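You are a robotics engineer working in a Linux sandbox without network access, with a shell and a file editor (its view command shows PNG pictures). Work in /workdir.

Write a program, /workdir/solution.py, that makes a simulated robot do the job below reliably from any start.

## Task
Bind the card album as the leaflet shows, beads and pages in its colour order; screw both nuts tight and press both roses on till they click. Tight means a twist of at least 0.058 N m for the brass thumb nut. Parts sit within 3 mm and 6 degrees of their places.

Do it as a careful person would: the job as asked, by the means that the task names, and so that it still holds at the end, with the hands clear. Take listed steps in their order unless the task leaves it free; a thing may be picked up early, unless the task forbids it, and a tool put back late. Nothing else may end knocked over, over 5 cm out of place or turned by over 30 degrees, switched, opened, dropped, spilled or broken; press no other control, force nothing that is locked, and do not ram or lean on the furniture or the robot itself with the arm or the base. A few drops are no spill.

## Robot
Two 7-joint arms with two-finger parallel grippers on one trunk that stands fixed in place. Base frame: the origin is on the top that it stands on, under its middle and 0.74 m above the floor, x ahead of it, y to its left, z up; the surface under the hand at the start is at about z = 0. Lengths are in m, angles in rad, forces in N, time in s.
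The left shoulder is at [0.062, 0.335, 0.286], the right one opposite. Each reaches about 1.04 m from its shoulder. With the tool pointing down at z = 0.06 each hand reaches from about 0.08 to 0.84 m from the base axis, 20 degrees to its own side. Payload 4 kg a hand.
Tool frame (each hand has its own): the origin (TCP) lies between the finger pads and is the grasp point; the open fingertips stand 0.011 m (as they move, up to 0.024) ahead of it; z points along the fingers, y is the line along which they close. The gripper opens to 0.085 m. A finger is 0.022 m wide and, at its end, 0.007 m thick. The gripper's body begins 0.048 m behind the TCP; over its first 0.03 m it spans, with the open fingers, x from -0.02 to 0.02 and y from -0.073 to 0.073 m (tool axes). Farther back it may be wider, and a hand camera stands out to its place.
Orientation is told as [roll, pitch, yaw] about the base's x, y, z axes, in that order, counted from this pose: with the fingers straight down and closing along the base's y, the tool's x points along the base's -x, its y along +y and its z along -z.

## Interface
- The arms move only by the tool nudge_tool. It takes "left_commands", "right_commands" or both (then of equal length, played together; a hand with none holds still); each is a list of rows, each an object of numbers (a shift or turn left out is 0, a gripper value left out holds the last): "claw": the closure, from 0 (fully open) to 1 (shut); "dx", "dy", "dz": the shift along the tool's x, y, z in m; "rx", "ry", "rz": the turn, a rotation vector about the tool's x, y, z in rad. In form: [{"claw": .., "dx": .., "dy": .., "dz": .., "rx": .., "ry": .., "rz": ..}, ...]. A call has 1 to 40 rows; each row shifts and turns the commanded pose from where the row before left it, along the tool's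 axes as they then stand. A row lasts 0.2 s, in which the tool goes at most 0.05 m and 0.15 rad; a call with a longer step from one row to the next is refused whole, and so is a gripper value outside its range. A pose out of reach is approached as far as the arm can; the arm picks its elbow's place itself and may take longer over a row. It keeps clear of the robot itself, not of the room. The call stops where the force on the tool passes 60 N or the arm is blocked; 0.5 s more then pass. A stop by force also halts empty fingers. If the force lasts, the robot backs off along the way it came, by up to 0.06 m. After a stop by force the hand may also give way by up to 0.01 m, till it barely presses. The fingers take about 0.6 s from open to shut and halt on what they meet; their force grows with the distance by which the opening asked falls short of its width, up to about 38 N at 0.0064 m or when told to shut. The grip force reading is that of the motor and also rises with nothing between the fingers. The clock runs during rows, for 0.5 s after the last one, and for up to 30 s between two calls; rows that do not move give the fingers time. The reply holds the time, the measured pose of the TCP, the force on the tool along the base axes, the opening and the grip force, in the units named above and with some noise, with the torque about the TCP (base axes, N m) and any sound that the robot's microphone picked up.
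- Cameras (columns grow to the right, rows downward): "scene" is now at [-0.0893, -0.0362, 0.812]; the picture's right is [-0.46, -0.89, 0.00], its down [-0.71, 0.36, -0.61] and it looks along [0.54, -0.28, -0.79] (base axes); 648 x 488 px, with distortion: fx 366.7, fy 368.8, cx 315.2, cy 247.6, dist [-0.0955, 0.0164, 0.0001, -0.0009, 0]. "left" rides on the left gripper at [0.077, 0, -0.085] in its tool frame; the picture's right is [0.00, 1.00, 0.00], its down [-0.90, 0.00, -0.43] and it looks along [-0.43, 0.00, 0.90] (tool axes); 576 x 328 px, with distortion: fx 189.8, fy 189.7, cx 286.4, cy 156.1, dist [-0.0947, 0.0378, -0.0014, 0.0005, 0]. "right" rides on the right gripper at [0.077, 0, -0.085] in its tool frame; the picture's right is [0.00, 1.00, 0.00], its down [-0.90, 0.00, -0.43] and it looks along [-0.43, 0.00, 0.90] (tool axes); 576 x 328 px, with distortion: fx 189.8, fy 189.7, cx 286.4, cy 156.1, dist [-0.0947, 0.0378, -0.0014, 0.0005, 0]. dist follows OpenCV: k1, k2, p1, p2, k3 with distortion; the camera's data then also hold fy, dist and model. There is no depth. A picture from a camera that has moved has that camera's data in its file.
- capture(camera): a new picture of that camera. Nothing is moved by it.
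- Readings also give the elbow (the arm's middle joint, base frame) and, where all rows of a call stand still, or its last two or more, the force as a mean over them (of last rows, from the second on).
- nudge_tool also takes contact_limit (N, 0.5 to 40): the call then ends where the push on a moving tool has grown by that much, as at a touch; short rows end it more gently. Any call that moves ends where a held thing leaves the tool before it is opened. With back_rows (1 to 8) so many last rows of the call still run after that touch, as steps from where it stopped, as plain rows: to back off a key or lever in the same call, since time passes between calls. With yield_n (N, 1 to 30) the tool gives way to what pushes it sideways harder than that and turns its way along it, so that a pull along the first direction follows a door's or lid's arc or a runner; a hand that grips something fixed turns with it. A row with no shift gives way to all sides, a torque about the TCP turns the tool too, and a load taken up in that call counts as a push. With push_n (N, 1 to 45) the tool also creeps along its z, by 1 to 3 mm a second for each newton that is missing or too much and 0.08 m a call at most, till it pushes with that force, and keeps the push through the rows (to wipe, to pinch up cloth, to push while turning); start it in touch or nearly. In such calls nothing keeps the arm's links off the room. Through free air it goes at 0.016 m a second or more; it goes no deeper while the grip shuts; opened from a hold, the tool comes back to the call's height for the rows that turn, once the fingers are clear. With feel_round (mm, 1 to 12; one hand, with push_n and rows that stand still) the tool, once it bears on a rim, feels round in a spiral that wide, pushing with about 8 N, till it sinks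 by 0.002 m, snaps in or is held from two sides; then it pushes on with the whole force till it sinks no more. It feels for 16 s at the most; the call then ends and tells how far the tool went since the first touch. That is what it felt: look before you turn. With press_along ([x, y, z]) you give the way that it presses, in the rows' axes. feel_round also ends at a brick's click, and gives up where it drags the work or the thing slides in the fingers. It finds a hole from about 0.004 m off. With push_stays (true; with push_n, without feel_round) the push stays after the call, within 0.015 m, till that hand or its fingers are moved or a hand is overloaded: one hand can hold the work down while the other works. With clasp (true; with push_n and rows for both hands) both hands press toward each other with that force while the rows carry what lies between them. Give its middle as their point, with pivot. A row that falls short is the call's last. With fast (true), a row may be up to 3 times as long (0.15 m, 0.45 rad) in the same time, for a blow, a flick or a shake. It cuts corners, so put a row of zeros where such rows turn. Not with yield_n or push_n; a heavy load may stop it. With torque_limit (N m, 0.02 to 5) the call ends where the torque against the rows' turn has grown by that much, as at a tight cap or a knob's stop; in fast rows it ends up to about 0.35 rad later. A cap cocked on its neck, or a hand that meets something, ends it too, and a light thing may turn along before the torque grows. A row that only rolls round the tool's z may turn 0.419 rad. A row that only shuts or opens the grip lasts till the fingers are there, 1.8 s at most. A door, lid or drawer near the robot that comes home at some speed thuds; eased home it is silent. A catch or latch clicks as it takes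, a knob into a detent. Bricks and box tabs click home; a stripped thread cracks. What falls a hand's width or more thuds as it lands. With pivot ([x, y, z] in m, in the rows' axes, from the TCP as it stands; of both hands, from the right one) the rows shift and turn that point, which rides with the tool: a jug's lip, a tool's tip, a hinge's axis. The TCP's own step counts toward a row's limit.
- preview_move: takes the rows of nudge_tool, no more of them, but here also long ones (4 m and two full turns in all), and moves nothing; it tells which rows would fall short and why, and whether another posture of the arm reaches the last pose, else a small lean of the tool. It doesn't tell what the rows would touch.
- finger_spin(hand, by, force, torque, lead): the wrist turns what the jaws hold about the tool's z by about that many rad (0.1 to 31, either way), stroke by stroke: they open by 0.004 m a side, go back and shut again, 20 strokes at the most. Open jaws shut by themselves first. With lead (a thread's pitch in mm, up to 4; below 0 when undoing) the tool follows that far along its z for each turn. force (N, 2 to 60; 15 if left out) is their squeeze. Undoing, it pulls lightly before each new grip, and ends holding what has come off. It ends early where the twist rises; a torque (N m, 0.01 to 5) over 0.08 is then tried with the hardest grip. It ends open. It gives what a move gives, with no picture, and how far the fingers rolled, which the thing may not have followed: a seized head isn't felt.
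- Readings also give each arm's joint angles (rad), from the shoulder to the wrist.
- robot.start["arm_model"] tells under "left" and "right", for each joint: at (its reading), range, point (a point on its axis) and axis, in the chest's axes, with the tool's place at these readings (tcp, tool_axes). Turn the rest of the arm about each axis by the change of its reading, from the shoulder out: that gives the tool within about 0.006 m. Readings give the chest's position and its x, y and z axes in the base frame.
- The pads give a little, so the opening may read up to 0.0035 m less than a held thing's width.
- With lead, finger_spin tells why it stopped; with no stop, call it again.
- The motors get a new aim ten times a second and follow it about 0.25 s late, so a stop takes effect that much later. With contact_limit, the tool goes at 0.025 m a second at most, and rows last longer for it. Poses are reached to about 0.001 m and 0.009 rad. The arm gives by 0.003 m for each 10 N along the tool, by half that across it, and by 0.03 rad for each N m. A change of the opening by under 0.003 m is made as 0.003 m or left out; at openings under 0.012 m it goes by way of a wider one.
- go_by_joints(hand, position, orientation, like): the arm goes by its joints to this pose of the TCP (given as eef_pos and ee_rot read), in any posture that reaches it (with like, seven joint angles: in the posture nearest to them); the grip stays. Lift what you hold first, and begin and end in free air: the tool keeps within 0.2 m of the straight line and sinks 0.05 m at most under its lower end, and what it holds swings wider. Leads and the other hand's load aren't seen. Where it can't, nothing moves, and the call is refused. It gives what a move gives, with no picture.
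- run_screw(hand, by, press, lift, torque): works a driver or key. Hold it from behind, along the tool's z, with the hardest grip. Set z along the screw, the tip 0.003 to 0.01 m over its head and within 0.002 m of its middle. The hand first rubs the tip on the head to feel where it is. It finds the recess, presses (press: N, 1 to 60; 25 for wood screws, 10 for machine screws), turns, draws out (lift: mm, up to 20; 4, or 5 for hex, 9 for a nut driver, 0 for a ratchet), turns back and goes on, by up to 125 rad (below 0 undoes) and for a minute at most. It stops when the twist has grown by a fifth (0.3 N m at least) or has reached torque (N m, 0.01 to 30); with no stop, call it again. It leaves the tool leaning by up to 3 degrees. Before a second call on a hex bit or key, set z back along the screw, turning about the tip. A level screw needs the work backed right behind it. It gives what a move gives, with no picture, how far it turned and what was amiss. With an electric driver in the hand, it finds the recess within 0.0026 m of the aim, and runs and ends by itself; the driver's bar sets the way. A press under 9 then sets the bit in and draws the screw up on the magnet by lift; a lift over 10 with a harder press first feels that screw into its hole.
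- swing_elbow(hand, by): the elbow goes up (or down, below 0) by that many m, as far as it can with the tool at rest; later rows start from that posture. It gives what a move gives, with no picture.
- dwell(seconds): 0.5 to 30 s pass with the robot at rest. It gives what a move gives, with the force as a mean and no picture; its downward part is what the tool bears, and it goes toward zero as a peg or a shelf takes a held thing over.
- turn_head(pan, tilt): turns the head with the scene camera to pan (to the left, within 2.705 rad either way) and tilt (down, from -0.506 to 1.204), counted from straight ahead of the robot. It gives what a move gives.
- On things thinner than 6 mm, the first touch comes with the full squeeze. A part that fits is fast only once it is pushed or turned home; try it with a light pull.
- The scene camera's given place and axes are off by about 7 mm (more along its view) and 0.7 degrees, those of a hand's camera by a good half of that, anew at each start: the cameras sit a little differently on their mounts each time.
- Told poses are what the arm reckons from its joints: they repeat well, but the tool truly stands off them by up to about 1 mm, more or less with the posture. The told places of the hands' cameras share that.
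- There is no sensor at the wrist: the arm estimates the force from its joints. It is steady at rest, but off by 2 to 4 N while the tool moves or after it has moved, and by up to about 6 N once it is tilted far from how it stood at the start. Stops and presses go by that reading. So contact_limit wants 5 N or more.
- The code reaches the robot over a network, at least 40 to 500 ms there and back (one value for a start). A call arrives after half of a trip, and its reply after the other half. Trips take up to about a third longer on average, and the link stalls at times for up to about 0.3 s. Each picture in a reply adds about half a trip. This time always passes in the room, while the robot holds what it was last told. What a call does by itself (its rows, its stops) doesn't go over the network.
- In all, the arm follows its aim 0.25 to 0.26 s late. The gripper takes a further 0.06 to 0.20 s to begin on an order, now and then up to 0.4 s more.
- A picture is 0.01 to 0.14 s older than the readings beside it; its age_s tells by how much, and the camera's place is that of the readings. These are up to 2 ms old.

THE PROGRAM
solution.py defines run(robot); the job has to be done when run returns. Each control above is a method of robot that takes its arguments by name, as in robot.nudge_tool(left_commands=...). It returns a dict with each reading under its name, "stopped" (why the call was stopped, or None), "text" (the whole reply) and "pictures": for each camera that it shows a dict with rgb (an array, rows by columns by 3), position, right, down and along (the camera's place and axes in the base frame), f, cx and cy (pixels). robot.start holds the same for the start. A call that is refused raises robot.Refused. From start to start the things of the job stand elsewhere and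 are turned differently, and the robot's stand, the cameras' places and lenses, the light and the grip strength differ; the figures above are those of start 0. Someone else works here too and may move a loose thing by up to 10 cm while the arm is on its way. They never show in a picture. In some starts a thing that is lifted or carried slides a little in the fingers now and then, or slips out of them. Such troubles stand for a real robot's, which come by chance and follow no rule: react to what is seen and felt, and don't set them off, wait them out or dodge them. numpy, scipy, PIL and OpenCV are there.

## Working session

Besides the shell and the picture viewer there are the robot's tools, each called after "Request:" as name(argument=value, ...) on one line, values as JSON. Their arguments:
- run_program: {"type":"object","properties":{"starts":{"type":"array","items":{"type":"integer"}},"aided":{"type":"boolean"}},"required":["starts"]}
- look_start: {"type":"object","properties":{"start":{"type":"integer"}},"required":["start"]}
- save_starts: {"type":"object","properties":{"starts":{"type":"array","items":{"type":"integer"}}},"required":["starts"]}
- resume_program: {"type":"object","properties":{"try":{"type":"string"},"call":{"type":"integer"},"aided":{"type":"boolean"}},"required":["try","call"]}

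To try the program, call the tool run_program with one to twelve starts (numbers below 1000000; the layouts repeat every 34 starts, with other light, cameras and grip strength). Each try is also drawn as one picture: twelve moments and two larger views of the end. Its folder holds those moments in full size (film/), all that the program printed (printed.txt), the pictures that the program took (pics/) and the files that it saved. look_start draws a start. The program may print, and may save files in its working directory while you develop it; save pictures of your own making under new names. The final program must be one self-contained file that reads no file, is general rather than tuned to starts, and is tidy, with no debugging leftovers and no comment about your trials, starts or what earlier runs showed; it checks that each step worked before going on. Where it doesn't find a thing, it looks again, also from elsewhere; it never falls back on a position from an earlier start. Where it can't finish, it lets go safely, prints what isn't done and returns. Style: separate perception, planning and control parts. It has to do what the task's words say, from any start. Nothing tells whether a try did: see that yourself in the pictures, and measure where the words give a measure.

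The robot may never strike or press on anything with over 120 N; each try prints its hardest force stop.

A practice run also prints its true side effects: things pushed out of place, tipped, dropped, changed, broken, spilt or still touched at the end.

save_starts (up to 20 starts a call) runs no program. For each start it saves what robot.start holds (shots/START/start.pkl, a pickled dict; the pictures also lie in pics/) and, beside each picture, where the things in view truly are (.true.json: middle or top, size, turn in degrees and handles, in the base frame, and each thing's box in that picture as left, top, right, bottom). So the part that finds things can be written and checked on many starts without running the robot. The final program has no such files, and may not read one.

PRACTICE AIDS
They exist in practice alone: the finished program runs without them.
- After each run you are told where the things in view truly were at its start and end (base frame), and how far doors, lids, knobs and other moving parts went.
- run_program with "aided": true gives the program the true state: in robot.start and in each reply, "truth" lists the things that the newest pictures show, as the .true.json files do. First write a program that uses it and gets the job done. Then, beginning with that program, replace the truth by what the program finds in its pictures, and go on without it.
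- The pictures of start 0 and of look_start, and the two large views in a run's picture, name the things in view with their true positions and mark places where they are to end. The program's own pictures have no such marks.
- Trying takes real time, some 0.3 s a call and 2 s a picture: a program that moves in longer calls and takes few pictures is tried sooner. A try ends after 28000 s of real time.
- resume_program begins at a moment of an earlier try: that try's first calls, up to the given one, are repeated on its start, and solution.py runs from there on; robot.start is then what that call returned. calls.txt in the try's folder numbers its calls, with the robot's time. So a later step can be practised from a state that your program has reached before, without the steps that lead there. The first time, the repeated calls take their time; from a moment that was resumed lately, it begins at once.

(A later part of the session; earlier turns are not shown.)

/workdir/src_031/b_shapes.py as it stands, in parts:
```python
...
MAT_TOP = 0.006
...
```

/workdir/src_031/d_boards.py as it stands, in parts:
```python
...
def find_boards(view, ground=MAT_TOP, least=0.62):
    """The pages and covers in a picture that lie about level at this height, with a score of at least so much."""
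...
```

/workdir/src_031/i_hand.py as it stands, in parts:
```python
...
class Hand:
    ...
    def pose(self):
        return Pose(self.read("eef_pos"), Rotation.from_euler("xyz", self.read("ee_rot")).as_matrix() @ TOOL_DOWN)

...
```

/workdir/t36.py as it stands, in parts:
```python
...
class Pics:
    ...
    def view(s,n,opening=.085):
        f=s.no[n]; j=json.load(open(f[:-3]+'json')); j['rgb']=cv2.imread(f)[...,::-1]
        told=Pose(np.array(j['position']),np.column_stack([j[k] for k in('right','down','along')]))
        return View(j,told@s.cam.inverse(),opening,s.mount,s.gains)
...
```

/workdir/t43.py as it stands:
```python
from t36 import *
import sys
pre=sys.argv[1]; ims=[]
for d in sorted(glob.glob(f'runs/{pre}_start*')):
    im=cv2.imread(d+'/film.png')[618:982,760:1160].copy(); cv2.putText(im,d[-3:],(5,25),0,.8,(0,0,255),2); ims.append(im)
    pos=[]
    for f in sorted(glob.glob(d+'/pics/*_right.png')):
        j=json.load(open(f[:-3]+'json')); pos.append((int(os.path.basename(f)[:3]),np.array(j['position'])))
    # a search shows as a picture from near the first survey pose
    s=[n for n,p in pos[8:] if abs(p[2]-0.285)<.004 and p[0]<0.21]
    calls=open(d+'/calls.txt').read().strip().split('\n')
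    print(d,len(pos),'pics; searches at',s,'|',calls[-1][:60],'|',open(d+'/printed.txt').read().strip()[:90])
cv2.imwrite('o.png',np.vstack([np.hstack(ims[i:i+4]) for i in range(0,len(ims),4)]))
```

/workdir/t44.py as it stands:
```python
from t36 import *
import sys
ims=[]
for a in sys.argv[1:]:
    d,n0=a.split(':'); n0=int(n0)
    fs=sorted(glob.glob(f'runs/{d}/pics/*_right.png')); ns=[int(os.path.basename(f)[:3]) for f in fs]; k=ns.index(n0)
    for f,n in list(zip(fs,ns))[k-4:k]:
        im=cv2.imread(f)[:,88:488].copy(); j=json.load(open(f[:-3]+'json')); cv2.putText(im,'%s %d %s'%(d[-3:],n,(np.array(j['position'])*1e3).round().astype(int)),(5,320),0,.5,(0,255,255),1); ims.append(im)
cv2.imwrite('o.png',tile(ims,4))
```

Request:
run_program(starts=[752,760,762,763,768,772,773,778,780,781,764,771])

```text
start 752: the program ran to its end; ended at 1237 s after 619 calls; force stops 0; side effects: none; picture: runs/031_start752/film.png
truly, at the start (base frame, m): album back cover middle [0.553, -0.147, 0.044], turned 1.0 degrees; spacer bead middle [0.372, -0.022, 0.011], turned 112.0 degrees; spacer bead middle [0.792, -0.379, 0.009], turned -48.0 degrees; album page middle [0.828, -0.108, 0.012], turned 3.0 degrees; spacer bead middle [0.395, -0.229, 0.011], turned -59.0 degrees; spacer bead middle [0.273, -0.374, 0.011], turned 65.0 degrees; album page middle [0.28, -0.276, 0.012], turned -2.0 degrees; spacer bead middle [0.464, -0.043, 0.011], turned 24.0 degrees; spacer bead middle [0.688, -0.311, 0.011], turned 114.0 degrees; album page middle [0.278, -0.116, 0.012], turned 2.0 degrees; spacer bead middle [0.454, -0.389, 0.008], turned -172.0 degrees; spacer bead middle [0.851, -0.016, 0.011], turned -96.0 degrees; album page middle [0.892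, -0.279, 0.012], turned 175.0 degrees; spacer bead middle [0.412, -0.334, 0.011], turned 121.0 degrees; spacer bead middle [0.672, -0.218, 0.011], turned 52.0 degrees; album front cover middle [0.548, -0.336, 0.013], turned -99.0 degrees
truly, at the end (base frame, m): album back cover middle [0.556, -0.137, 0.044], turned -4.0 degrees; spacer bead middle [0.509, -0.098, 0.041], turned 108.0 degrees; spacer bead middle [0.509, -0.098, 0.066], turned -54.0 degrees; album page middle [0.556, -0.138, 0.027], turned -4.0 degrees; spacer bead middle [0.504, -0.169, 0.028], turned -64.0 degrees; album page middle [0.556, -0.137, 0.04], turned -4.0 degrees; spacer bead middle [0.509, -0.098, 0.016], turned 19.0 degrees; spacer bead middle [0.504, -0.169, 0.041], turned 109.0 degrees; album page middle [0.556, -0.137, 0.052], turned -4.0 degrees; spacer bead middle [0.509, -0.098, 0.053], turned 117.0 degrees; spacer bead middle [0.503, -0.17, 0.053], turned -98.0 degrees; album page middle [0.556, -0.137, 0.065], turned -4.0 degrees; spacer bead middle [0.504, -0.17, 0.066], turned 66.0 degrees; spacer bead middle [0.503, -0.169, 0.016], turned 61.0 degrees; album front cover middle [0.556, -0.137, 0.077], turned -4.0 degrees; brass thumb nut middle [0.508, -0.098, 0.081], turned 139.0 degrees
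The album is bound: both nuts came tight and both roses clicked.

start 760: the program ran to its end; ended at 1337 s after 537 calls; force stops 0; side effects: none; picture: runs/031_start760/film.png
truly, at the start (base frame, m): album back cover middle [0.563, -0.152, 0.044], turned -1.0 degrees; spacer bead middle [0.624, -0.043, 0.011], turned 45.0 degrees; spacer bead middle [0.713, -0.365, 0.011], turned 161.0 degrees; album page middle [0.838, -0.085, 0.012], turned -166.0 degrees; spacer bead middle [0.778, -0.333, 0.011], turned 45.0 degrees; spacer bead middle [0.452, -0.376, 0.011], turned -6.0 degrees; album page middle [0.286, -0.272, 0.012], turned -4.0 degrees; spacer bead middle [0.691, -0.037, 0.011], turned -155.0 degrees; spacer bead middle [0.74, -0.237, 0.011], turned -28.0 degrees; album page middle [0.288, -0.112, 0.012], turned 0.0 degrees; spacer bead middle [0.403, -0.167, 0.011], turned 111.0 degrees; spacer bead middle [0.47, -0.256, 0.011], turned 5.0 degrees; album page middle [0.896, -0.289, 0.012], turned -136.0 degrees; spacer bead middle [0.268, -0.361, 0.011], turned -26.0 degrees; spacer bead middle [0.665, -0.26, 0.011], turned -101.0 degrees; album front cover middle [0.56, -0.312, 0.013], turned 0.0 degrees
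truly, at the end (base frame, m): album back cover middle [0.561, -0.15, 0.044], turned -2.0 degrees; spacer bead middle [0.51, -0.184, 0.016], turned 43.0 degrees; spacer bead middle [0.51, -0.184, 0.066], turned 160.0 degrees; album page middle [0.561, -0.15, 0.027], turned -2.0 degrees; spacer bead middle [0.512, -0.112, 0.053], turned 43.0 degrees; spacer bead middle [0.51, -0.184, 0.053], turned -8.0 degrees; album page middle [0.561, -0.15, 0.04], turned -2.0 degrees; spacer bead middle [0.51, -0.184, 0.041], turned -158.0 degrees; spacer bead middle [0.513, -0.112, 0.041], turned -27.0 degrees; album page middle [0.561, -0.15, 0.052], turned -2.0 degrees; spacer bead middle [0.512, -0.112, 0.028], turned 109.0 degrees; spacer bead middle [0.51, -0.184, 0.028], turned 2.0 degrees; album page middle [0.561, -0.149, 0.065], turned -2.0 degrees; spacer bead middle [0.513, -0.112, 0.016], turned -104.0 degrees; album front cover middle [0.562, -0.15, 0.078], turned -2.0 degrees; brass thumb nut middle [0.51, -0.184, 0.081], turned -85.0 degrees
The album is bound: both nuts came tight and both roses clicked.

start 762: the program ran to its end; ended at 1172 s after 550 calls; force stops 0; side effects: none; picture: runs/031_start762/film.png
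truly, at the start (base frame, m): album back cover middle [0.559, -0.15, 0.044], turned -1.0 degrees; spacer bead middle [0.636, -0.059, 0.011], turned 85.0 degrees; spacer bead middle [0.677, -0.305, 0.011], turned -114.0 degrees; album page middle [0.867, -0.077, 0.012], turned -4.0 degrees; spacer bead middle [0.465, -0.265, 0.011], turned -127.0 degrees; spacer bead middle [0.434, -0.33, 0.011], turned -77.0 degrees; album page middle [0.214, -0.321, 0.012], turned 142.0 degrees; spacer bead middle [0.408, -0.022, 0.011], turned 19.0 degrees; spacer bead middle [0.733, -0.285, 0.011], turned -153.0 degrees; album page middle [0.285, -0.109, 0.012], turned 0.0 degrees; spacer bead middle [0.725, -0.328, 0.011], turned -44.0 degrees; spacer bead middle [0.407, -0.251, 0.011], turned 132.0 degrees; album page middle [0.864, -0.293, 0.012], turned -64.0 degrees; spacer bead middle [0.463, -0.207, 0.011], turned 34.0 degrees; spacer bead middle [0.392, -0.356, 0.011], turned -54.0 degrees; album front cover middle [0.556, -0.309, 0.013], turned 0.0 degrees
truly, at the end (base frame, m): album back cover middle [0.557, -0.151, 0.044], turned -4.0 degrees; spacer bead middle [0.51, -0.112, 0.016], turned 81.0 degrees; spacer bead middle [0.505, -0.184, 0.041], turned -110.0 degrees; album page middle [0.557, -0.151, 0.027], turned -4.0 degrees; spacer bead middle [0.505, -0.184, 0.028], turned -132.0 degrees; spacer bead middle [0.505, -0.184, 0.053], turned -84.0 degrees; album page middle [0.557, -0.152, 0.04], turned -4.0 degrees; spacer bead middle [0.51, -0.112, 0.041], turned -34.0 degrees; spacer bead middle [0.505, -0.184, 0.066], turned -162.0 degrees; album page middle [0.558, -0.151, 0.052], turned -4.0 degrees; spacer bead middle [0.51, -0.112, 0.053], turned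 -49.0 degrees; spacer bead middle [0.51, -0.112, 0.028], turned 129.0 degrees; album page middle [0.558, -0.151, 0.065], turned -4.0 degrees; spacer bead middle [0.505, -0.183, 0.016], turned 30.0 degrees; spacer bead middle [0.51, -0.112, 0.066], turned -58.0 degrees; album front cover middle [0.557, -0.152, 0.077], turned -4.0 degrees
The album is bound: both nuts came tight and both roses clicked.

start 763: the program ran to its end; ended at 1148 s after 571 calls; force stops 0; side effects: none; picture: runs/031_start763/film.png
truly, at the start (base frame, m): album back cover middle [0.56, -0.15, 0.044], turned 0.0 degrees; spacer bead middle [0.378, -0.146, 0.011], turned -121.0 degrees; spacer bead middle [0.716, -0.246, 0.011], turned -111.0 degrees; album page middle [0.888, -0.081, 0.012], turned -71.0 degrees; spacer bead middle [0.749, -0.172, 0.011], turned -16.0 degrees; spacer bead middle [0.339, -0.367, 0.011], turned -145.0 degrees; album page middle [0.229, -0.295, 0.012], turned 146.0 degrees; spacer bead middle [0.704, -0.1, 0.011], turned -59.0 degrees; spacer bead middle [0.792, -0.364, 0.011], turned -82.0 degrees; album page middle [0.285, -0.115, 0.012], turned 1.0 degrees; spacer bead middle [0.427, -0.181, 0.011], turned 121.0 degrees; spacer bead middle [0.661, -0.31, 0.011], turned -178.0 degrees; album page middle [0.835, -0.275, 0.012], turned -2.0 degrees; spacer bead middle [0.42, -0.275, 0.011], turned -101.0 degrees; spacer bead middle [0.469, -0.264, 0.011], turned -102.0 degrees; album front cover middle [0.56, -0.31, 0.013], turned 1.0 degrees
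truly, at the end (base frame, m): album back cover middle [0.567, -0.177, 0.044], turned -41.0 degrees; spacer bead middle [0.505, -0.172, 0.041], turned -161.0 degrees; spacer bead middle [0.552, -0.117, 0.041], turned -152.0 degrees; album page middle [0.567, -0.177, 0.027], turned -41.0 degrees; spacer bead middle [0.506, -0.172, 0.053], turned -63.0 degrees; spacer bead middle [0.552, -0.117, 0.053], turned 175.0 degrees; album page middle [0.567, -0.177, 0.04], turned -41.0 degrees; spacer bead middle [0.553, -0.117, 0.016], turned -100.0 degrees; spacer bead middle [0.552, -0.117, 0.066], turned -121.0 degrees; album page middle [0.567, -0.177, 0.052], turned -40.0 degrees; spacer bead middle [0.505, -0.172, 0.028], turned 80.0 degrees; spacer bead middle [0.553, -0.117, 0.028], turned 141.0 degrees; album page middle [0.567, -0.176, 0.065], turned -40.0 degrees; spacer bead middle [0.506, -0.172, 0.066], turned -140.0 degrees; spacer bead middle [0.505, -0.172, 0.016], turned -143.0 degrees; album front cover middle [0.567, -0.177, 0.077], turned -41.0 degrees
The album is bound: both nuts came tight and both roses clicked.

start 768: the program ran to its end; ended at 1267 s after 580 calls; force stops 0; side effects: none; picture: runs/031_start768/film.png
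truly, at the start (base frame, m): album back cover middle [0.56, -0.15, 0.044], turned 0.0 degrees; spacer bead middle [0.538, -0.048, 0.011], turned -138.0 degrees; spacer bead middle [0.785, -0.366, 0.011], turned -102.0 degrees; album page middle [0.883, -0.093, 0.012], turned -163.0 degrees; spacer bead middle [0.71, -0.244, 0.011], turned -173.0 degrees; spacer bead middle [0.446, -0.367, 0.011], turned 103.0 degrees; album page middle [0.241, -0.33, 0.012], turned 59.0 degrees; spacer bead middle [0.345, -0.025, 0.011], turned 159.0 degrees; spacer bead middle [0.47, -0.197, 0.011], turned -50.0 degrees; album page middle [0.285, -0.115, 0.012], turned 1.0 degrees; spacer bead middle [0.421, -0.209, 0.011], turned -13.0 degrees; spacer bead middle [0.663, -0.26, 0.011], turned 100.0 degrees; album page middle [0.903, -0.263, 0.012], turned -175.0 degrees; spacer bead middle [0.283, -0.204, 0.011], turned -24.0 degrees; spacer bead middle [0.356, -0.39, 0.008], turned 179.0 degrees; album front cover middle [0.56, -0.31, 0.013], turned 1.0 degrees
truly, at the end (base frame, m): album back cover middle [0.556, -0.15, 0.044], turned 1.0 degrees; spacer bead middle [0.507, -0.187, 0.041], turned -126.0 degrees; spacer bead middle [0.507, -0.187, 0.066], turned -102.0 degrees; album page middle [0.556, -0.15, 0.027], turned 1.0 degrees; spacer bead middle [0.507, -0.187, 0.053], turned 178.0 degrees; spacer bead middle [0.506, -0.115, 0.053], turned 105.0 degrees; album page middle [0.556, -0.15, 0.04], turned 1.0 degrees; spacer bead middle [0.506, -0.115, 0.016], turned 152.0 degrees; spacer bead middle [0.507, -0.187, 0.016], turned -49.0 degrees; album page middle [0.556, -0.15, 0.052], turned 1.0 degrees; spacer bead middle [0.507, -0.187, 0.028], turned -13.0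 degrees; spacer bead middle [0.506, -0.115, 0.028], turned 102.0 degrees; album page middle [0.556, -0.15, 0.065], turned 1.0 degrees; spacer bead middle [0.506, -0.115, 0.066], turned 103.0 degrees; album front cover middle [0.556, -0.15, 0.077], turned 1.0 degrees; brass thumb nut middle [0.506, -0.115, 0.081], turned 17.0 degrees
The album is bound: both nuts came tight and both roses clicked.

start 772: the program ran to its end; ended at 1220 s after 564 calls; force stops 0; side effects: none; picture: runs/031_start772/film.png
truly, at the start (base frame, m): album back cover middle [0.56, -0.15, 0.044], turned 0.0 degrees; spacer bead middle [0.62, -0.046, 0.011], turned 98.0 degrees; spacer bead middle [0.852, -0.361, 0.011], turned -13.0 degrees; album page middle [0.848, -0.096, 0.012], turned -143.0 degrees; spacer bead middle [0.764, -0.364, 0.011], turned -178.0 degrees; spacer bead middle [0.447, -0.16, 0.011], turned -36.0 degrees; album page middle [0.197, -0.322, 0.011], turned 9.0 degrees; spacer bead middle [0.384, -0.055, 0.011], turned -43.0 degrees; spacer bead middle [0.73, -0.244, 0.011], turned 155.0 degrees; album page middle [0.285, -0.115, 0.012], turned 1.0 degrees; spacer bead middle [0.455, -0.253, 0.011], turned -6.0 degrees; spacer bead middle [0.676, -0.36, 0.011], turned -63.0 degrees; album page middle [0.835, -0.275, 0.012], turned -2.0 degrees; spacer bead middle [0.374, -0.313, 0.011], turned -96.0 degrees; spacer bead middle [0.38, -0.367, 0.011], turned 101.0 degrees; album front cover middle [0.56, -0.31, 0.013], turned 1.0 degrees
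truly, at the end (base frame, m): album back cover middle [0.561, -0.146, 0.044], turned -1.0 degrees; spacer bead middle [0.51, -0.181, 0.016], turned 97.0 degrees; album page middle [0.561, -0.147, 0.027], turned -1.0 degrees; spacer bead middle [0.512, -0.109, 0.053], turned -179.0 degrees; spacer bead middle [0.51, -0.181, 0.028], turned -36.0 degrees; album page middle [0.561, -0.146, 0.04], turned -1.0 degrees; spacer bead middle [0.51, -0.181, 0.041], turned -44.0 degrees; album page middle [0.561, -0.146, 0.052], turned -1.0 degrees; spacer bead middle [0.512, -0.109, 0.028], turned -7.0 degrees; spacer bead middle [0.511, -0.181, 0.053], turned -69.0 degrees; album page middle [0.561, -0.146, 0.065], turned -1.0 degrees; spacer bead middle [0.512, -0.109, 0.041], turned -96.0 degrees; spacer bead middle [0.511, -0.181, 0.066], turned 101.0 degrees; album front cover middle [0.561, -0.146, 0.078], turned -1.0 degrees; brass thumb nut middle [0.512, -0.109, 0.081], turned -45.0 degrees; brass thumb nut middle [0.51, -0.181, 0.081], turned -52.0 degrees
The album is bound: both nuts came tight and both roses clicked.

start 773: the program ran to its end; ended at 1307 s after 620 calls; force stops 0; side effects: none; picture: runs/031_start773/film.png
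truly, at the start (base frame, m): album back cover middle [0.566, -0.149, 0.044], turned -1.0 degrees; spacer bead middle [0.401, -0.066, 0.011], turned -132.0 degrees; spacer bead middle [0.668, -0.301, 0.011], turned 32.0 degrees; album page middle [0.897, -0.08, 0.012], turned -30.0 degrees; spacer bead middle [0.677, -0.197, 0.011], turned 170.0 degrees; spacer bead middle [0.423, -0.198, 0.011], turned 133.0 degrees; album page middle [0.29, -0.271, 0.012], turned -4.0 degrees; spacer bead middle [0.317, -0.008, 0.008], turned 10.0 degrees; spacer bead middle [0.802, -0.377, 0.011], turned 29.0 degrees; album page middle [0.292, -0.111, 0.012], turned 0.0 degrees; spacer bead middle [0.469, -0.306, 0.011], turned 147.0 degrees; spacer bead middle [0.426, -0.348, 0.011], turned 152.0 degrees; album page middle [0.84, -0.276, 0.012], turned -3.0 degrees; spacer bead middle [0.387, -0.374, 0.011], turned 168.0 degrees; spacer bead middle [0.267, -0.004, 0.008], turned 3.0 degrees; album front cover middle [0.565, -0.309, 0.013], turned 0.0 degrees
truly, at the end (base frame, m): album back cover middle [0.564, -0.145, 0.044], turned 1.0 degrees; spacer bead middle [0.514, -0.181, 0.016], turned -131.0 degrees; spacer bead middle [0.514, -0.11, 0.016], turned 32.0 degrees; album page middle [0.564, -0.145, 0.027], turned 0.0 degrees; spacer bead middle [0.514, -0.181, 0.028], turned 170.0 degrees; spacer bead middle [0.514, -0.11, 0.028], turned 134.0 degrees; album page middle [0.564, -0.145, 0.04], turned 0.0 degrees; spacer bead middle [0.515, -0.181, 0.066], turned 15.0 degrees; spacer bead middle [0.515, -0.181, 0.041], turned 24.0 degrees; album page middle [0.564, -0.144, 0.052], turned 1.0 degrees; spacer bead middle [0.515, -0.181, 0.053], turned 148.0 degrees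; spacer bead middle [0.514, -0.11, 0.053], turned 156.0 degrees; album page middle [0.564, -0.145, 0.065], turned 1.0 degrees; spacer bead middle [0.514, -0.11, 0.041], turned 168.0 degrees; album front cover middle [0.564, -0.145, 0.077], turned 1.0 degrees; brass thumb nut middle [0.514, -0.181, 0.081], turned -50.0 degrees
The album is bound: both nuts came tight and both roses clicked.

start 778: the program ran to its end; ended at 1214 s after 520 calls; force stops 0; side effects: none; picture: runs/031_start778/film.png
truly, at the start (base frame, m): album back cover middle [0.56, -0.15, 0.044], turned 0.0 degrees; spacer bead middle [0.486, -0.053, 0.011], turned -7.0 degrees; spacer bead middle [0.71, -0.254, 0.011], turned -159.0 degrees; album page middle [0.835, -0.115, 0.012], turned 2.0 degrees; spacer bead middle [0.446, -0.292, 0.011], turned 83.0 degrees; spacer bead middle [0.651, -0.194, 0.011], turned 126.0 degrees; album page middle [0.285, -0.275, 0.012], turned -3.0 degrees; spacer bead middle [0.39, -0.1, 0.011], turned 0.0 degrees; spacer bead middle [0.72, -0.181, 0.011], turned 17.0 degrees; album page middle [0.285, -0.115, 0.012], turned 1.0 degrees; spacer bead middle [0.473, -0.362, 0.011], turned 33.0 degrees; spacer bead middle [0.422, -0.352, 0.011], turned 95.0 degrees; album page middle [0.904, -0.278, 0.012], turned 70.0 degrees; spacer bead middle [0.39, -0.16, 0.011], turned 0.0 degrees; spacer bead middle [0.376, -0.385, 0.009], turned 107.0 degrees; album front cover middle [0.583, -0.319, 0.013], turned 162.0 degrees
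truly, at the end (base frame, m): album back cover middle [0.558, -0.15, 0.044], turned 0.0 degrees; spacer bead middle [0.509, -0.185, 0.016], turned -8.0 degrees; spacer bead middle [0.509, -0.186, 0.066], turned -158.0 degrees; album page middle [0.558, -0.15, 0.027], turned 0.0 degrees; spacer bead middle [0.509, -0.114, 0.028], turned 82.0 degrees; spacer bead middle [0.509, -0.186, 0.028], turned 127.0 degrees; album page middle [0.558, -0.15, 0.04], turned 0.0 degrees; spacer bead middle [0.509, -0.114, 0.041], turned -1.0 degrees; spacer bead middle [0.509, -0.114, 0.016], turned 20.0 degrees; album page middle [0.559, -0.149, 0.052], turned 0.0 degrees; spacer bead middle [0.509, -0.186, 0.053], turned 33.0 degrees; spacer bead middle [0.509, -0.114, 0.053], turned 95.0 degrees; album page middle [0.559, -0.15, 0.065], turned 0.0 degrees; spacer bead middle [0.508, -0.186, 0.041], turned -1.0 degrees; spacer bead middle [0.509, -0.114, 0.066], turned 123.0 degrees; album front cover middle [0.559, -0.149, 0.078], turned 0.0 degrees
The album is bound: both nuts came tight and both roses clicked.

start 780: the program ran to its end; ended at 1153 s after 541 calls; force stops 0; side effects: none; picture: runs/031_start780/film.png
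truly, at the start (base frame, m): album back cover middle [0.56, -0.15, 0.044], turned 0.0 degrees; spacer bead middle [0.473, -0.059, 0.011], turned -37.0 degrees; spacer bead middle [0.673, -0.198, 0.011], turned -161.0 degrees; album page middle [0.871, -0.125, 0.012], turned 60.0 degrees; spacer bead middle [0.747, -0.356, 0.011], turned 49.0 degrees; spacer bead middle [0.443, -0.336, 0.011], turned 112.0 degrees; album page middle [0.265, -0.299, 0.012], turned 127.0 degrees; spacer bead middle [0.527, -0.047, 0.011], turned 28.0 degrees; spacer bead middle [0.729, -0.216, 0.011], turned 45.0 degrees; album page middle [0.285, -0.115, 0.012], turned 1.0 degrees; spacer bead middle [0.399, -0.171, 0.011], turned -80.0 degrees; spacer bead middle [0.676, -0.347, 0.011], turned -86.0 degrees; album page middle [0.904, -0.298, 0.012], turned 96.0 degrees; spacer bead middle [0.457, -0.272, 0.011], turned 106.0 degrees; spacer bead middle [0.44, -0.22, 0.011], turned 0.0 degrees; album front cover middle [0.56, -0.31, 0.013], turned 1.0 degrees
truly, at the end (base frame, m): album back cover middle [0.564, -0.151, 0.044], turned -5.0 degrees; spacer bead middle [0.511, -0.182, 0.041], turned -41.0 degrees; spacer bead middle [0.518, -0.11, 0.016], turned -166.0 degrees; album page middle [0.563, -0.151, 0.027], turned -6.0 degrees; spacer bead middle [0.518, -0.111, 0.053], turned 43.0 degrees; spacer bead middle [0.518, -0.11, 0.028], turned 107.0 degrees; album page middle [0.564, -0.151, 0.04], turned -5.0 degrees; spacer bead middle [0.511, -0.182, 0.016], turned 19.0 degrees; album page middle [0.564, -0.151, 0.052], turned -5.0 degrees; spacer bead middle [0.511, -0.182, 0.028], turned -86.0 degrees; spacer bead middle [0.511, -0.182, 0.053], turned -91.0 degrees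; album page middle [0.564, -0.152, 0.065], turned -6.0 degrees; spacer bead middle [0.518, -0.111, 0.066], turned 105.0 degrees; spacer bead middle [0.518, -0.111, 0.041], turned -4.0 degrees; album front cover middle [0.565, -0.151, 0.077], turned -5.0 degrees; brass thumb nut middle [0.518, -0.111, 0.081], turned 67.0 degrees
The album is bound: both nuts came tight and both roses clicked.

start 781: the program ran to its end; ended at 1170 s after 565 calls; force stops 0; side effects: none; picture: runs/031_start781/film.png
truly, at the start (base frame, m): album back cover middle [0.562, -0.151, 0.044], turned -1.0 degrees; spacer bead middle [0.688, -0.019, 0.009], turned 31.0 degrees; spacer bead middle [0.76, -0.384, 0.011], turned 167.0 degrees; album page middle [0.909, -0.107, 0.012], turned -166.0 degrees; spacer bead middle [0.654, -0.189, 0.011], turned 82.0 degrees; spacer bead middle [0.332, -0.277, 0.011], turned -50.0 degrees; album page middle [0.232, -0.276, 0.012], turned 84.0 degrees; spacer bead middle [0.379, -0.021, 0.011], turned 18.0 degrees; spacer bead middle [0.688, -0.291, 0.011], turned 35.0 degrees; album page middle [0.288, -0.111, 0.012], turned 0.0 degrees; spacer bead middle [0.687, -0.255, 0.011], turned -5.0 degrees; spacer bead middle [0.464, -0.174, 0.011], turned -140.0 degrees; album page middle [0.835, -0.281, 0.012], turned -3.0 degrees; spacer bead middle [0.312, -0.375, 0.011], turned 51.0 degrees; spacer bead middle [0.459, -0.243, 0.011], turned 126.0 degrees; album front cover middle [0.559, -0.311, 0.013], turned 0.0 degrees
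truly, at the end (base frame, m): album back cover middle [0.559, -0.149, 0.044], turned -4.0 degrees; spacer bead middle [0.512, -0.11, 0.041], turned 29.0 degrees; spacer bead middle [0.507, -0.182, 0.066], turned 173.0 degrees; album page middle [0.56, -0.149, 0.027], turned -4.0 degrees; spacer bead middle [0.512, -0.11, 0.028], turned 76.0 degrees; spacer bead middle [0.512, -0.11, 0.053], turned -54.0 degrees; album page middle [0.56, -0.149, 0.04], turned -4.0 degrees; spacer bead middle [0.507, -0.182, 0.041], turned -35.0 degrees; spacer bead middle [0.512, -0.11, 0.016], turned 81.0 degrees; album page middle [0.559, -0.149, 0.052], turned -4.0 degrees; spacer bead middle [0.507, -0.182, 0.053], turned -9.0 degrees; spacer bead middle [0.507, -0.182, 0.028], turned -144.0 degrees; album page middle [0.56, -0.149, 0.065], turned -4.0 degrees; spacer bead middle [0.507, -0.182, 0.016], turned 122.0 degrees; album front cover middle [0.56, -0.149, 0.077], turned -3.0 degrees; brass thumb nut middle [0.507, -0.182, 0.081], turned 98.0 degrees
The album is bound: both nuts came tight and both roses clicked.

start 764: the program ran to its end; ended at 1286 s after 565 calls; force stops 0; side effects: none; picture: runs/031_start764/film.png
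truly, at the start (base frame, m): album back cover middle [0.563, -0.154, 0.044], turned -2.0 degrees; spacer bead middle [0.642, -0.036, 0.011], turned 42.0 degrees; spacer bead middle [0.659, -0.28, 0.011], turned -59.0 degrees; album page middle [0.873, -0.116, 0.012], turned -45.0 degrees; spacer bead middle [0.65, -0.21, 0.011], turned -140.0 degrees; spacer bead middle [0.406, -0.392, 0.008], turned 5.0 degrees; album page middle [0.248, -0.32, 0.012], turned 81.0 degrees; spacer bead middle [0.599, -0.057, 0.011], turned -147.0 degrees; spacer bead middle [0.718, -0.292, 0.011], turned 90.0 degrees; album page middle [0.289, -0.111, 0.012], turned -1.0 degrees; spacer bead middle [0.448, -0.235, 0.011], turned 90.0 degrees; spacer bead middle [0.406, -0.336, 0.011], turned 114.0 degrees; album page middle [0.834, -0.287, 0.012], turned -4.0 degrees; spacer bead middle [0.657, -0.174, 0.011], turned 20.0 degrees; spacer bead middle [0.356, -0.39, 0.008], turned 170.0 degrees; album front cover middle [0.558, -0.314, 0.013], turned -1.0 degrees
truly, at the end (base frame, m): album back cover middle [0.566, -0.153, 0.044], turned -4.0 degrees; spacer bead middle [0.514, -0.186, 0.041], turned 37.0 degrees; spacer bead middle [0.519, -0.114, 0.041], turned -64.0 degrees; album page middle [0.567, -0.153, 0.027], turned -4.0 degrees; spacer bead middle [0.514, -0.186, 0.028], turned -145.0 degrees; spacer bead middle [0.519, -0.114, 0.053], turned 9.0 degrees; album page middle [0.566, -0.154, 0.04], turned -4.0 degrees; spacer bead middle [0.518, -0.114, 0.016], turned -151.0 degrees; spacer bead middle [0.514, -0.185, 0.066], turned 85.0 degrees; album page middle [0.566, -0.153, 0.052], turned -4.0 degrees; spacer bead middle [0.519, -0.114, 0.028], turned 85.0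 degrees; spacer bead middle [0.514, -0.186, 0.053], turned 109.0 degrees; album page middle [0.566, -0.153, 0.065], turned -4.0 degrees; spacer bead middle [0.513, -0.186, 0.016], turned -15.0 degrees; spacer bead middle [0.519, -0.114, 0.066], turned -102.0 degrees; album front cover middle [0.566, -0.153, 0.077], turned -4.0 degrees
The album is bound: both nuts came tight and both roses clicked.

start 771: the program ran to its end; ended at 1098 s after 526 calls; force stops 0; side effects: none; picture: runs/031_start771/film.png
truly, at the start (base frame, m): album back cover middle [0.56, -0.15, 0.044], turned 0.0 degrees; spacer bead middle [0.406, -0.087, 0.011], turned 94.0 degrees; spacer bead middle [0.686, -0.2, 0.011], turned 137.0 degrees; album page middle [0.848, -0.094, 0.012], turned 133.0 degrees; spacer bead middle [0.745, -0.306, 0.011], turned -131.0 degrees; spacer bead middle [0.389, -0.195, 0.011], turned 0.0 degrees; album page middle [0.275, -0.293, 0.012], turned -92.0 degrees; spacer bead middle [0.59, -0.056, 0.011], turned 156.0 degrees; spacer bead middle [0.717, -0.239, 0.011], turned -88.0 degrees; album page middle [0.285, -0.115, 0.012], turned 1.0 degrees; spacer bead middle [0.461, -0.294, 0.011], turned -68.0 degrees; spacer bead middle [0.7, -0.308, 0.011], turned -118.0 degrees; album page middle [0.863, -0.296, 0.012], turned -3.0 degrees; spacer bead middle [0.423, -0.25, 0.011], turned 176.0 degrees; spacer bead middle [0.462, -0.221, 0.011], turned -159.0 degrees; album front cover middle [0.56, -0.31, 0.013], turned 1.0 degrees
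truly, at the end (base frame, m): album back cover middle [0.559, -0.145, 0.044], turned 1.0 degrees; spacer bead middle [0.509, -0.11, 0.041], turned 93.0 degrees; spacer bead middle [0.51, -0.182, 0.041], turned 137.0 degrees; album page middle [0.559, -0.146, 0.027], turned 0.0 degrees; spacer bead middle [0.508, -0.11, 0.053], turned -137.0 degrees; spacer bead middle [0.509, -0.11, 0.028], turned 2.0 degrees; album page middle [0.559, -0.145, 0.04], turned 1.0 degrees; spacer bead middle [0.51, -0.182, 0.016], turned 156.0 degrees; spacer bead middle [0.508, -0.11, 0.066], turned -85.0 degrees; album page middle [0.559, -0.145, 0.052], turned 1.0 degrees; spacer bead middle [0.51, -0.182, 0.028], turned -67.0 degrees; spacer bead middle [0.51, -0.182, 0.053], turned -78.0 degrees; album page middle [0.559, -0.144, 0.065], turned 1.0 degrees; spacer bead middle [0.51, -0.182, 0.066], turned 176.0 degrees; spacer bead middle [0.509, -0.11, 0.016], turned -158.0 degrees; album front cover middle [0.559, -0.145, 0.077], turned 1.0 degrees
The album is bound: both nuts came tight and both roses clicked.
```

```bash
cd /workdir; cmp solution.py runs/031_start763/solution.py && echo same; python t43.py 031
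```

```text
same
runs/031_start752 145 pics; searches at [344, 453] | 619 1237.1 s nudge_tool | The album is bound: both nuts came tight and both roses clicked.
runs/031_start760 121 pics; searches at [] | 537 1336.4 s nudge_tool | The album is bound: both nuts came tight and both roses clicked.
runs/031_start762 128 pics; searches at [181] | 550 1172.4 s nudge_tool | The album is bound: both nuts came tight and both roses clicked.
runs/031_start763 128 pics; searches at [] | 571 1148.2 s nudge_tool | The album is bound: both nuts came tight and both roses clicked.
runs/031_start764 123 pics; searches at [] | 565 1285.5 s nudge_tool | The album is bound: both nuts came tight and both roses clicked.
runs/031_start768 128 pics; searches at [] | 580 1266.6 s nudge_tool | The album is bound: both nuts came tight and both roses clicked.
runs/031_start771 119 pics; searches at [] | 526 1098.2 s nudge_tool | The album is bound: both nuts came tight and both roses clicked.
runs/031_start772 125 pics; searches at [] | 564 1219.7 s nudge_tool | The album is bound: both nuts came tight and both roses clicked.
runs/031_start773 141 pics; searches at [346] | 620 1307.0 s nudge_tool | The album is bound: both nuts came tight and both roses clicked.
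runs/031_start778 117 pics; searches at [] | 520 1213.9 s nudge_tool | The album is bound: both nuts came tight and both roses clicked.
runs/031_start780 122 pics; searches at [] | 541 1152.6 s nudge_tool | The album is bound: both nuts came tight and both roses clicked.
runs/031_start781 126 pics; searches at [] | 565 1170.4 s nudge_tool | The album is bound: both nuts came tight and both roses clicked.
```

View /workdir/o.png

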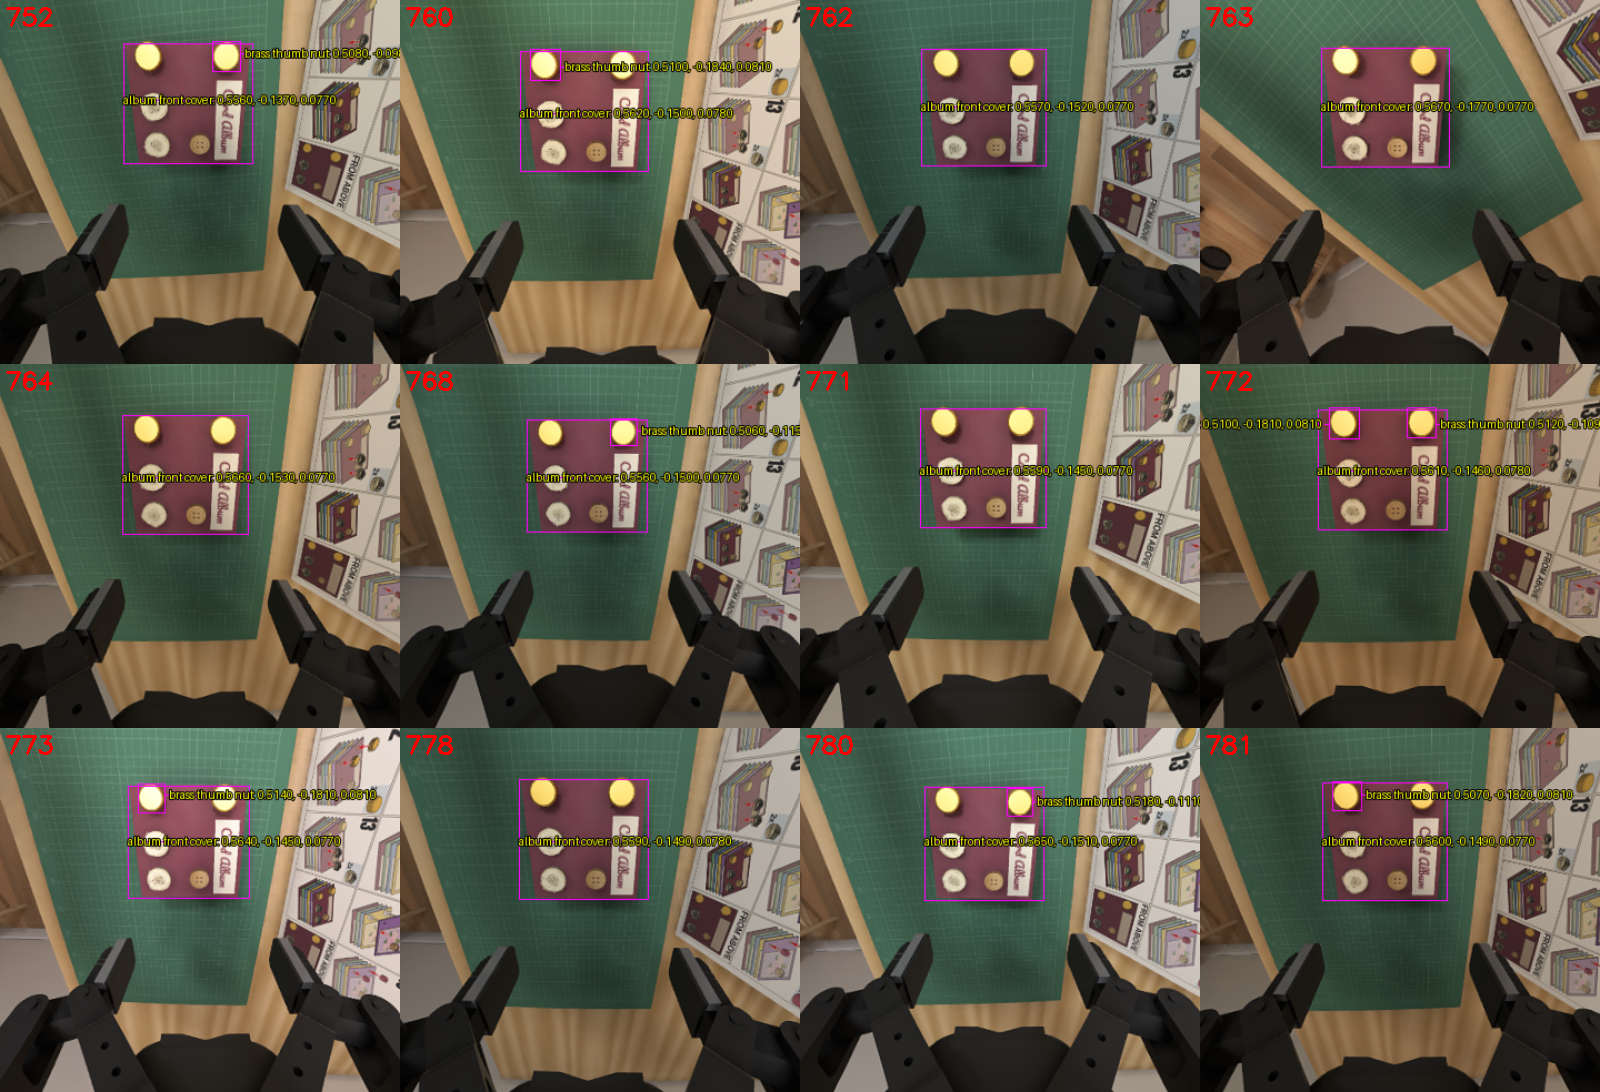

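```bash
cd /workdir; cat > t51.py <<'E'
from t36 import *
name=sys.argv[1]; p=Pics(name); last=None; ims=[]
for n in p.ns[8:]:
    v=p.view(n)
    if abs(v.tool.p[2]-.13)<.003 and np.linalg.norm(v.tool.p[:2]-[.596,-.14])<.07:
        b=[t for h in (MAT_TOP,.0205,.033,.0455,.058,.0705) for t in find_boards(v,h) if np.linalg.norm(t.pose.p[:2]-[.56,-.15])<.05]
        if b:
            t=max(b,key=lambda t:t.score); print(n,t.kind,(t.pose.p*1e3).round(),round(np.degrees(t.pose.yaw),1))
E
python t51.py 031_start763; grep -n "finger_spin" runs/031_start763/calls.txt; python t44.py 031_start752:344 031_start752:453 031_start762:181 031_start773:346
```

```text
28 back cover [ 559. -150.    7.] 0.0
50 back cover [ 558. -150.    7.] -0.2
73 back cover [ 559. -150.    7.] -0.2
118 green page [ 559. -149.   21.] 0.1
139 green page [ 559. -150.   21.] -0.1
161 green page [ 559. -149.   21.] 0.1
202 blue page [ 559. -150.   34.] 0.1
221 blue page [ 559. -150.   34.] -0.3
240 blue page [ 559. -150.   34.] -0.0
266 yellow page [ 559. -150.   46.] 0.2
297 yellow page [ 560. -150.   46.] 0.3
316 yellow page [ 560. -150.   46.] 0.4
351 purple page [ 560. -150.   59.] 0.6
370 purple page [ 559. -150.   59.] 0.2
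401 purple page [ 560. -150.   59.] -0.0
422 front cover [ 560. -150.   71.] -0.1
445 front cover [ 554. -150.   71.] -0.6
472 front cover [ 563. -166.   70.] -20.0
474 front cover [ 563. -166.   70.] -20.0
486 front cover [ 562. -166.   71.] -21.1
495 front cover [ 564. -166.   70.] -22.0
503 front cover [ 564. -165.   71.] -22.6
512 front cover [ 565. -164.   70.] -23.8
519 front cover [ 567. -183.   70.] -41.2
521 front cover [ 567. -182.   70.] -41.2
547 front cover [ 567. -180.   70.] -41.5
559 front cover [ 567. -178.   70.] -41.3
568 front cover [ 567. -179.   70.] -41.2
576 front cover [ 567. -178.   70.] -40.8
584 front cover [ 566. -177.   70.] -40.9
592 front cover [ 566. -177.   70.] -40.6
608 front cover [ 566. -177.   70.] -40.5
625 front cover [ 566. -177.   70.] -40.6
413:413 640.9 s finger_spin
416:416 665.0 s finger_spin
419:419 698.2 s finger_spin
430:430 736.6 s finger_spin
433:433 760.2 s finger_spin
441:441 783.1 s finger_spin
449:449 803.6 s finger_spin
457:457 825.5 s finger_spin
465:465 854.4 s finger_spin
483:483 895.5 s finger_spin
486:486 919.2 s finger_spin
489:489 951.8 s finger_spin
498:498 987.6 s finger_spin
501:501 1011.2 s finger_spin
509:509 1034.0 s finger_spin
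517:517 1055.3 s finger_spin
525:525 1075.7 s finger_spin
533:533 1101.0 s finger_spin
```

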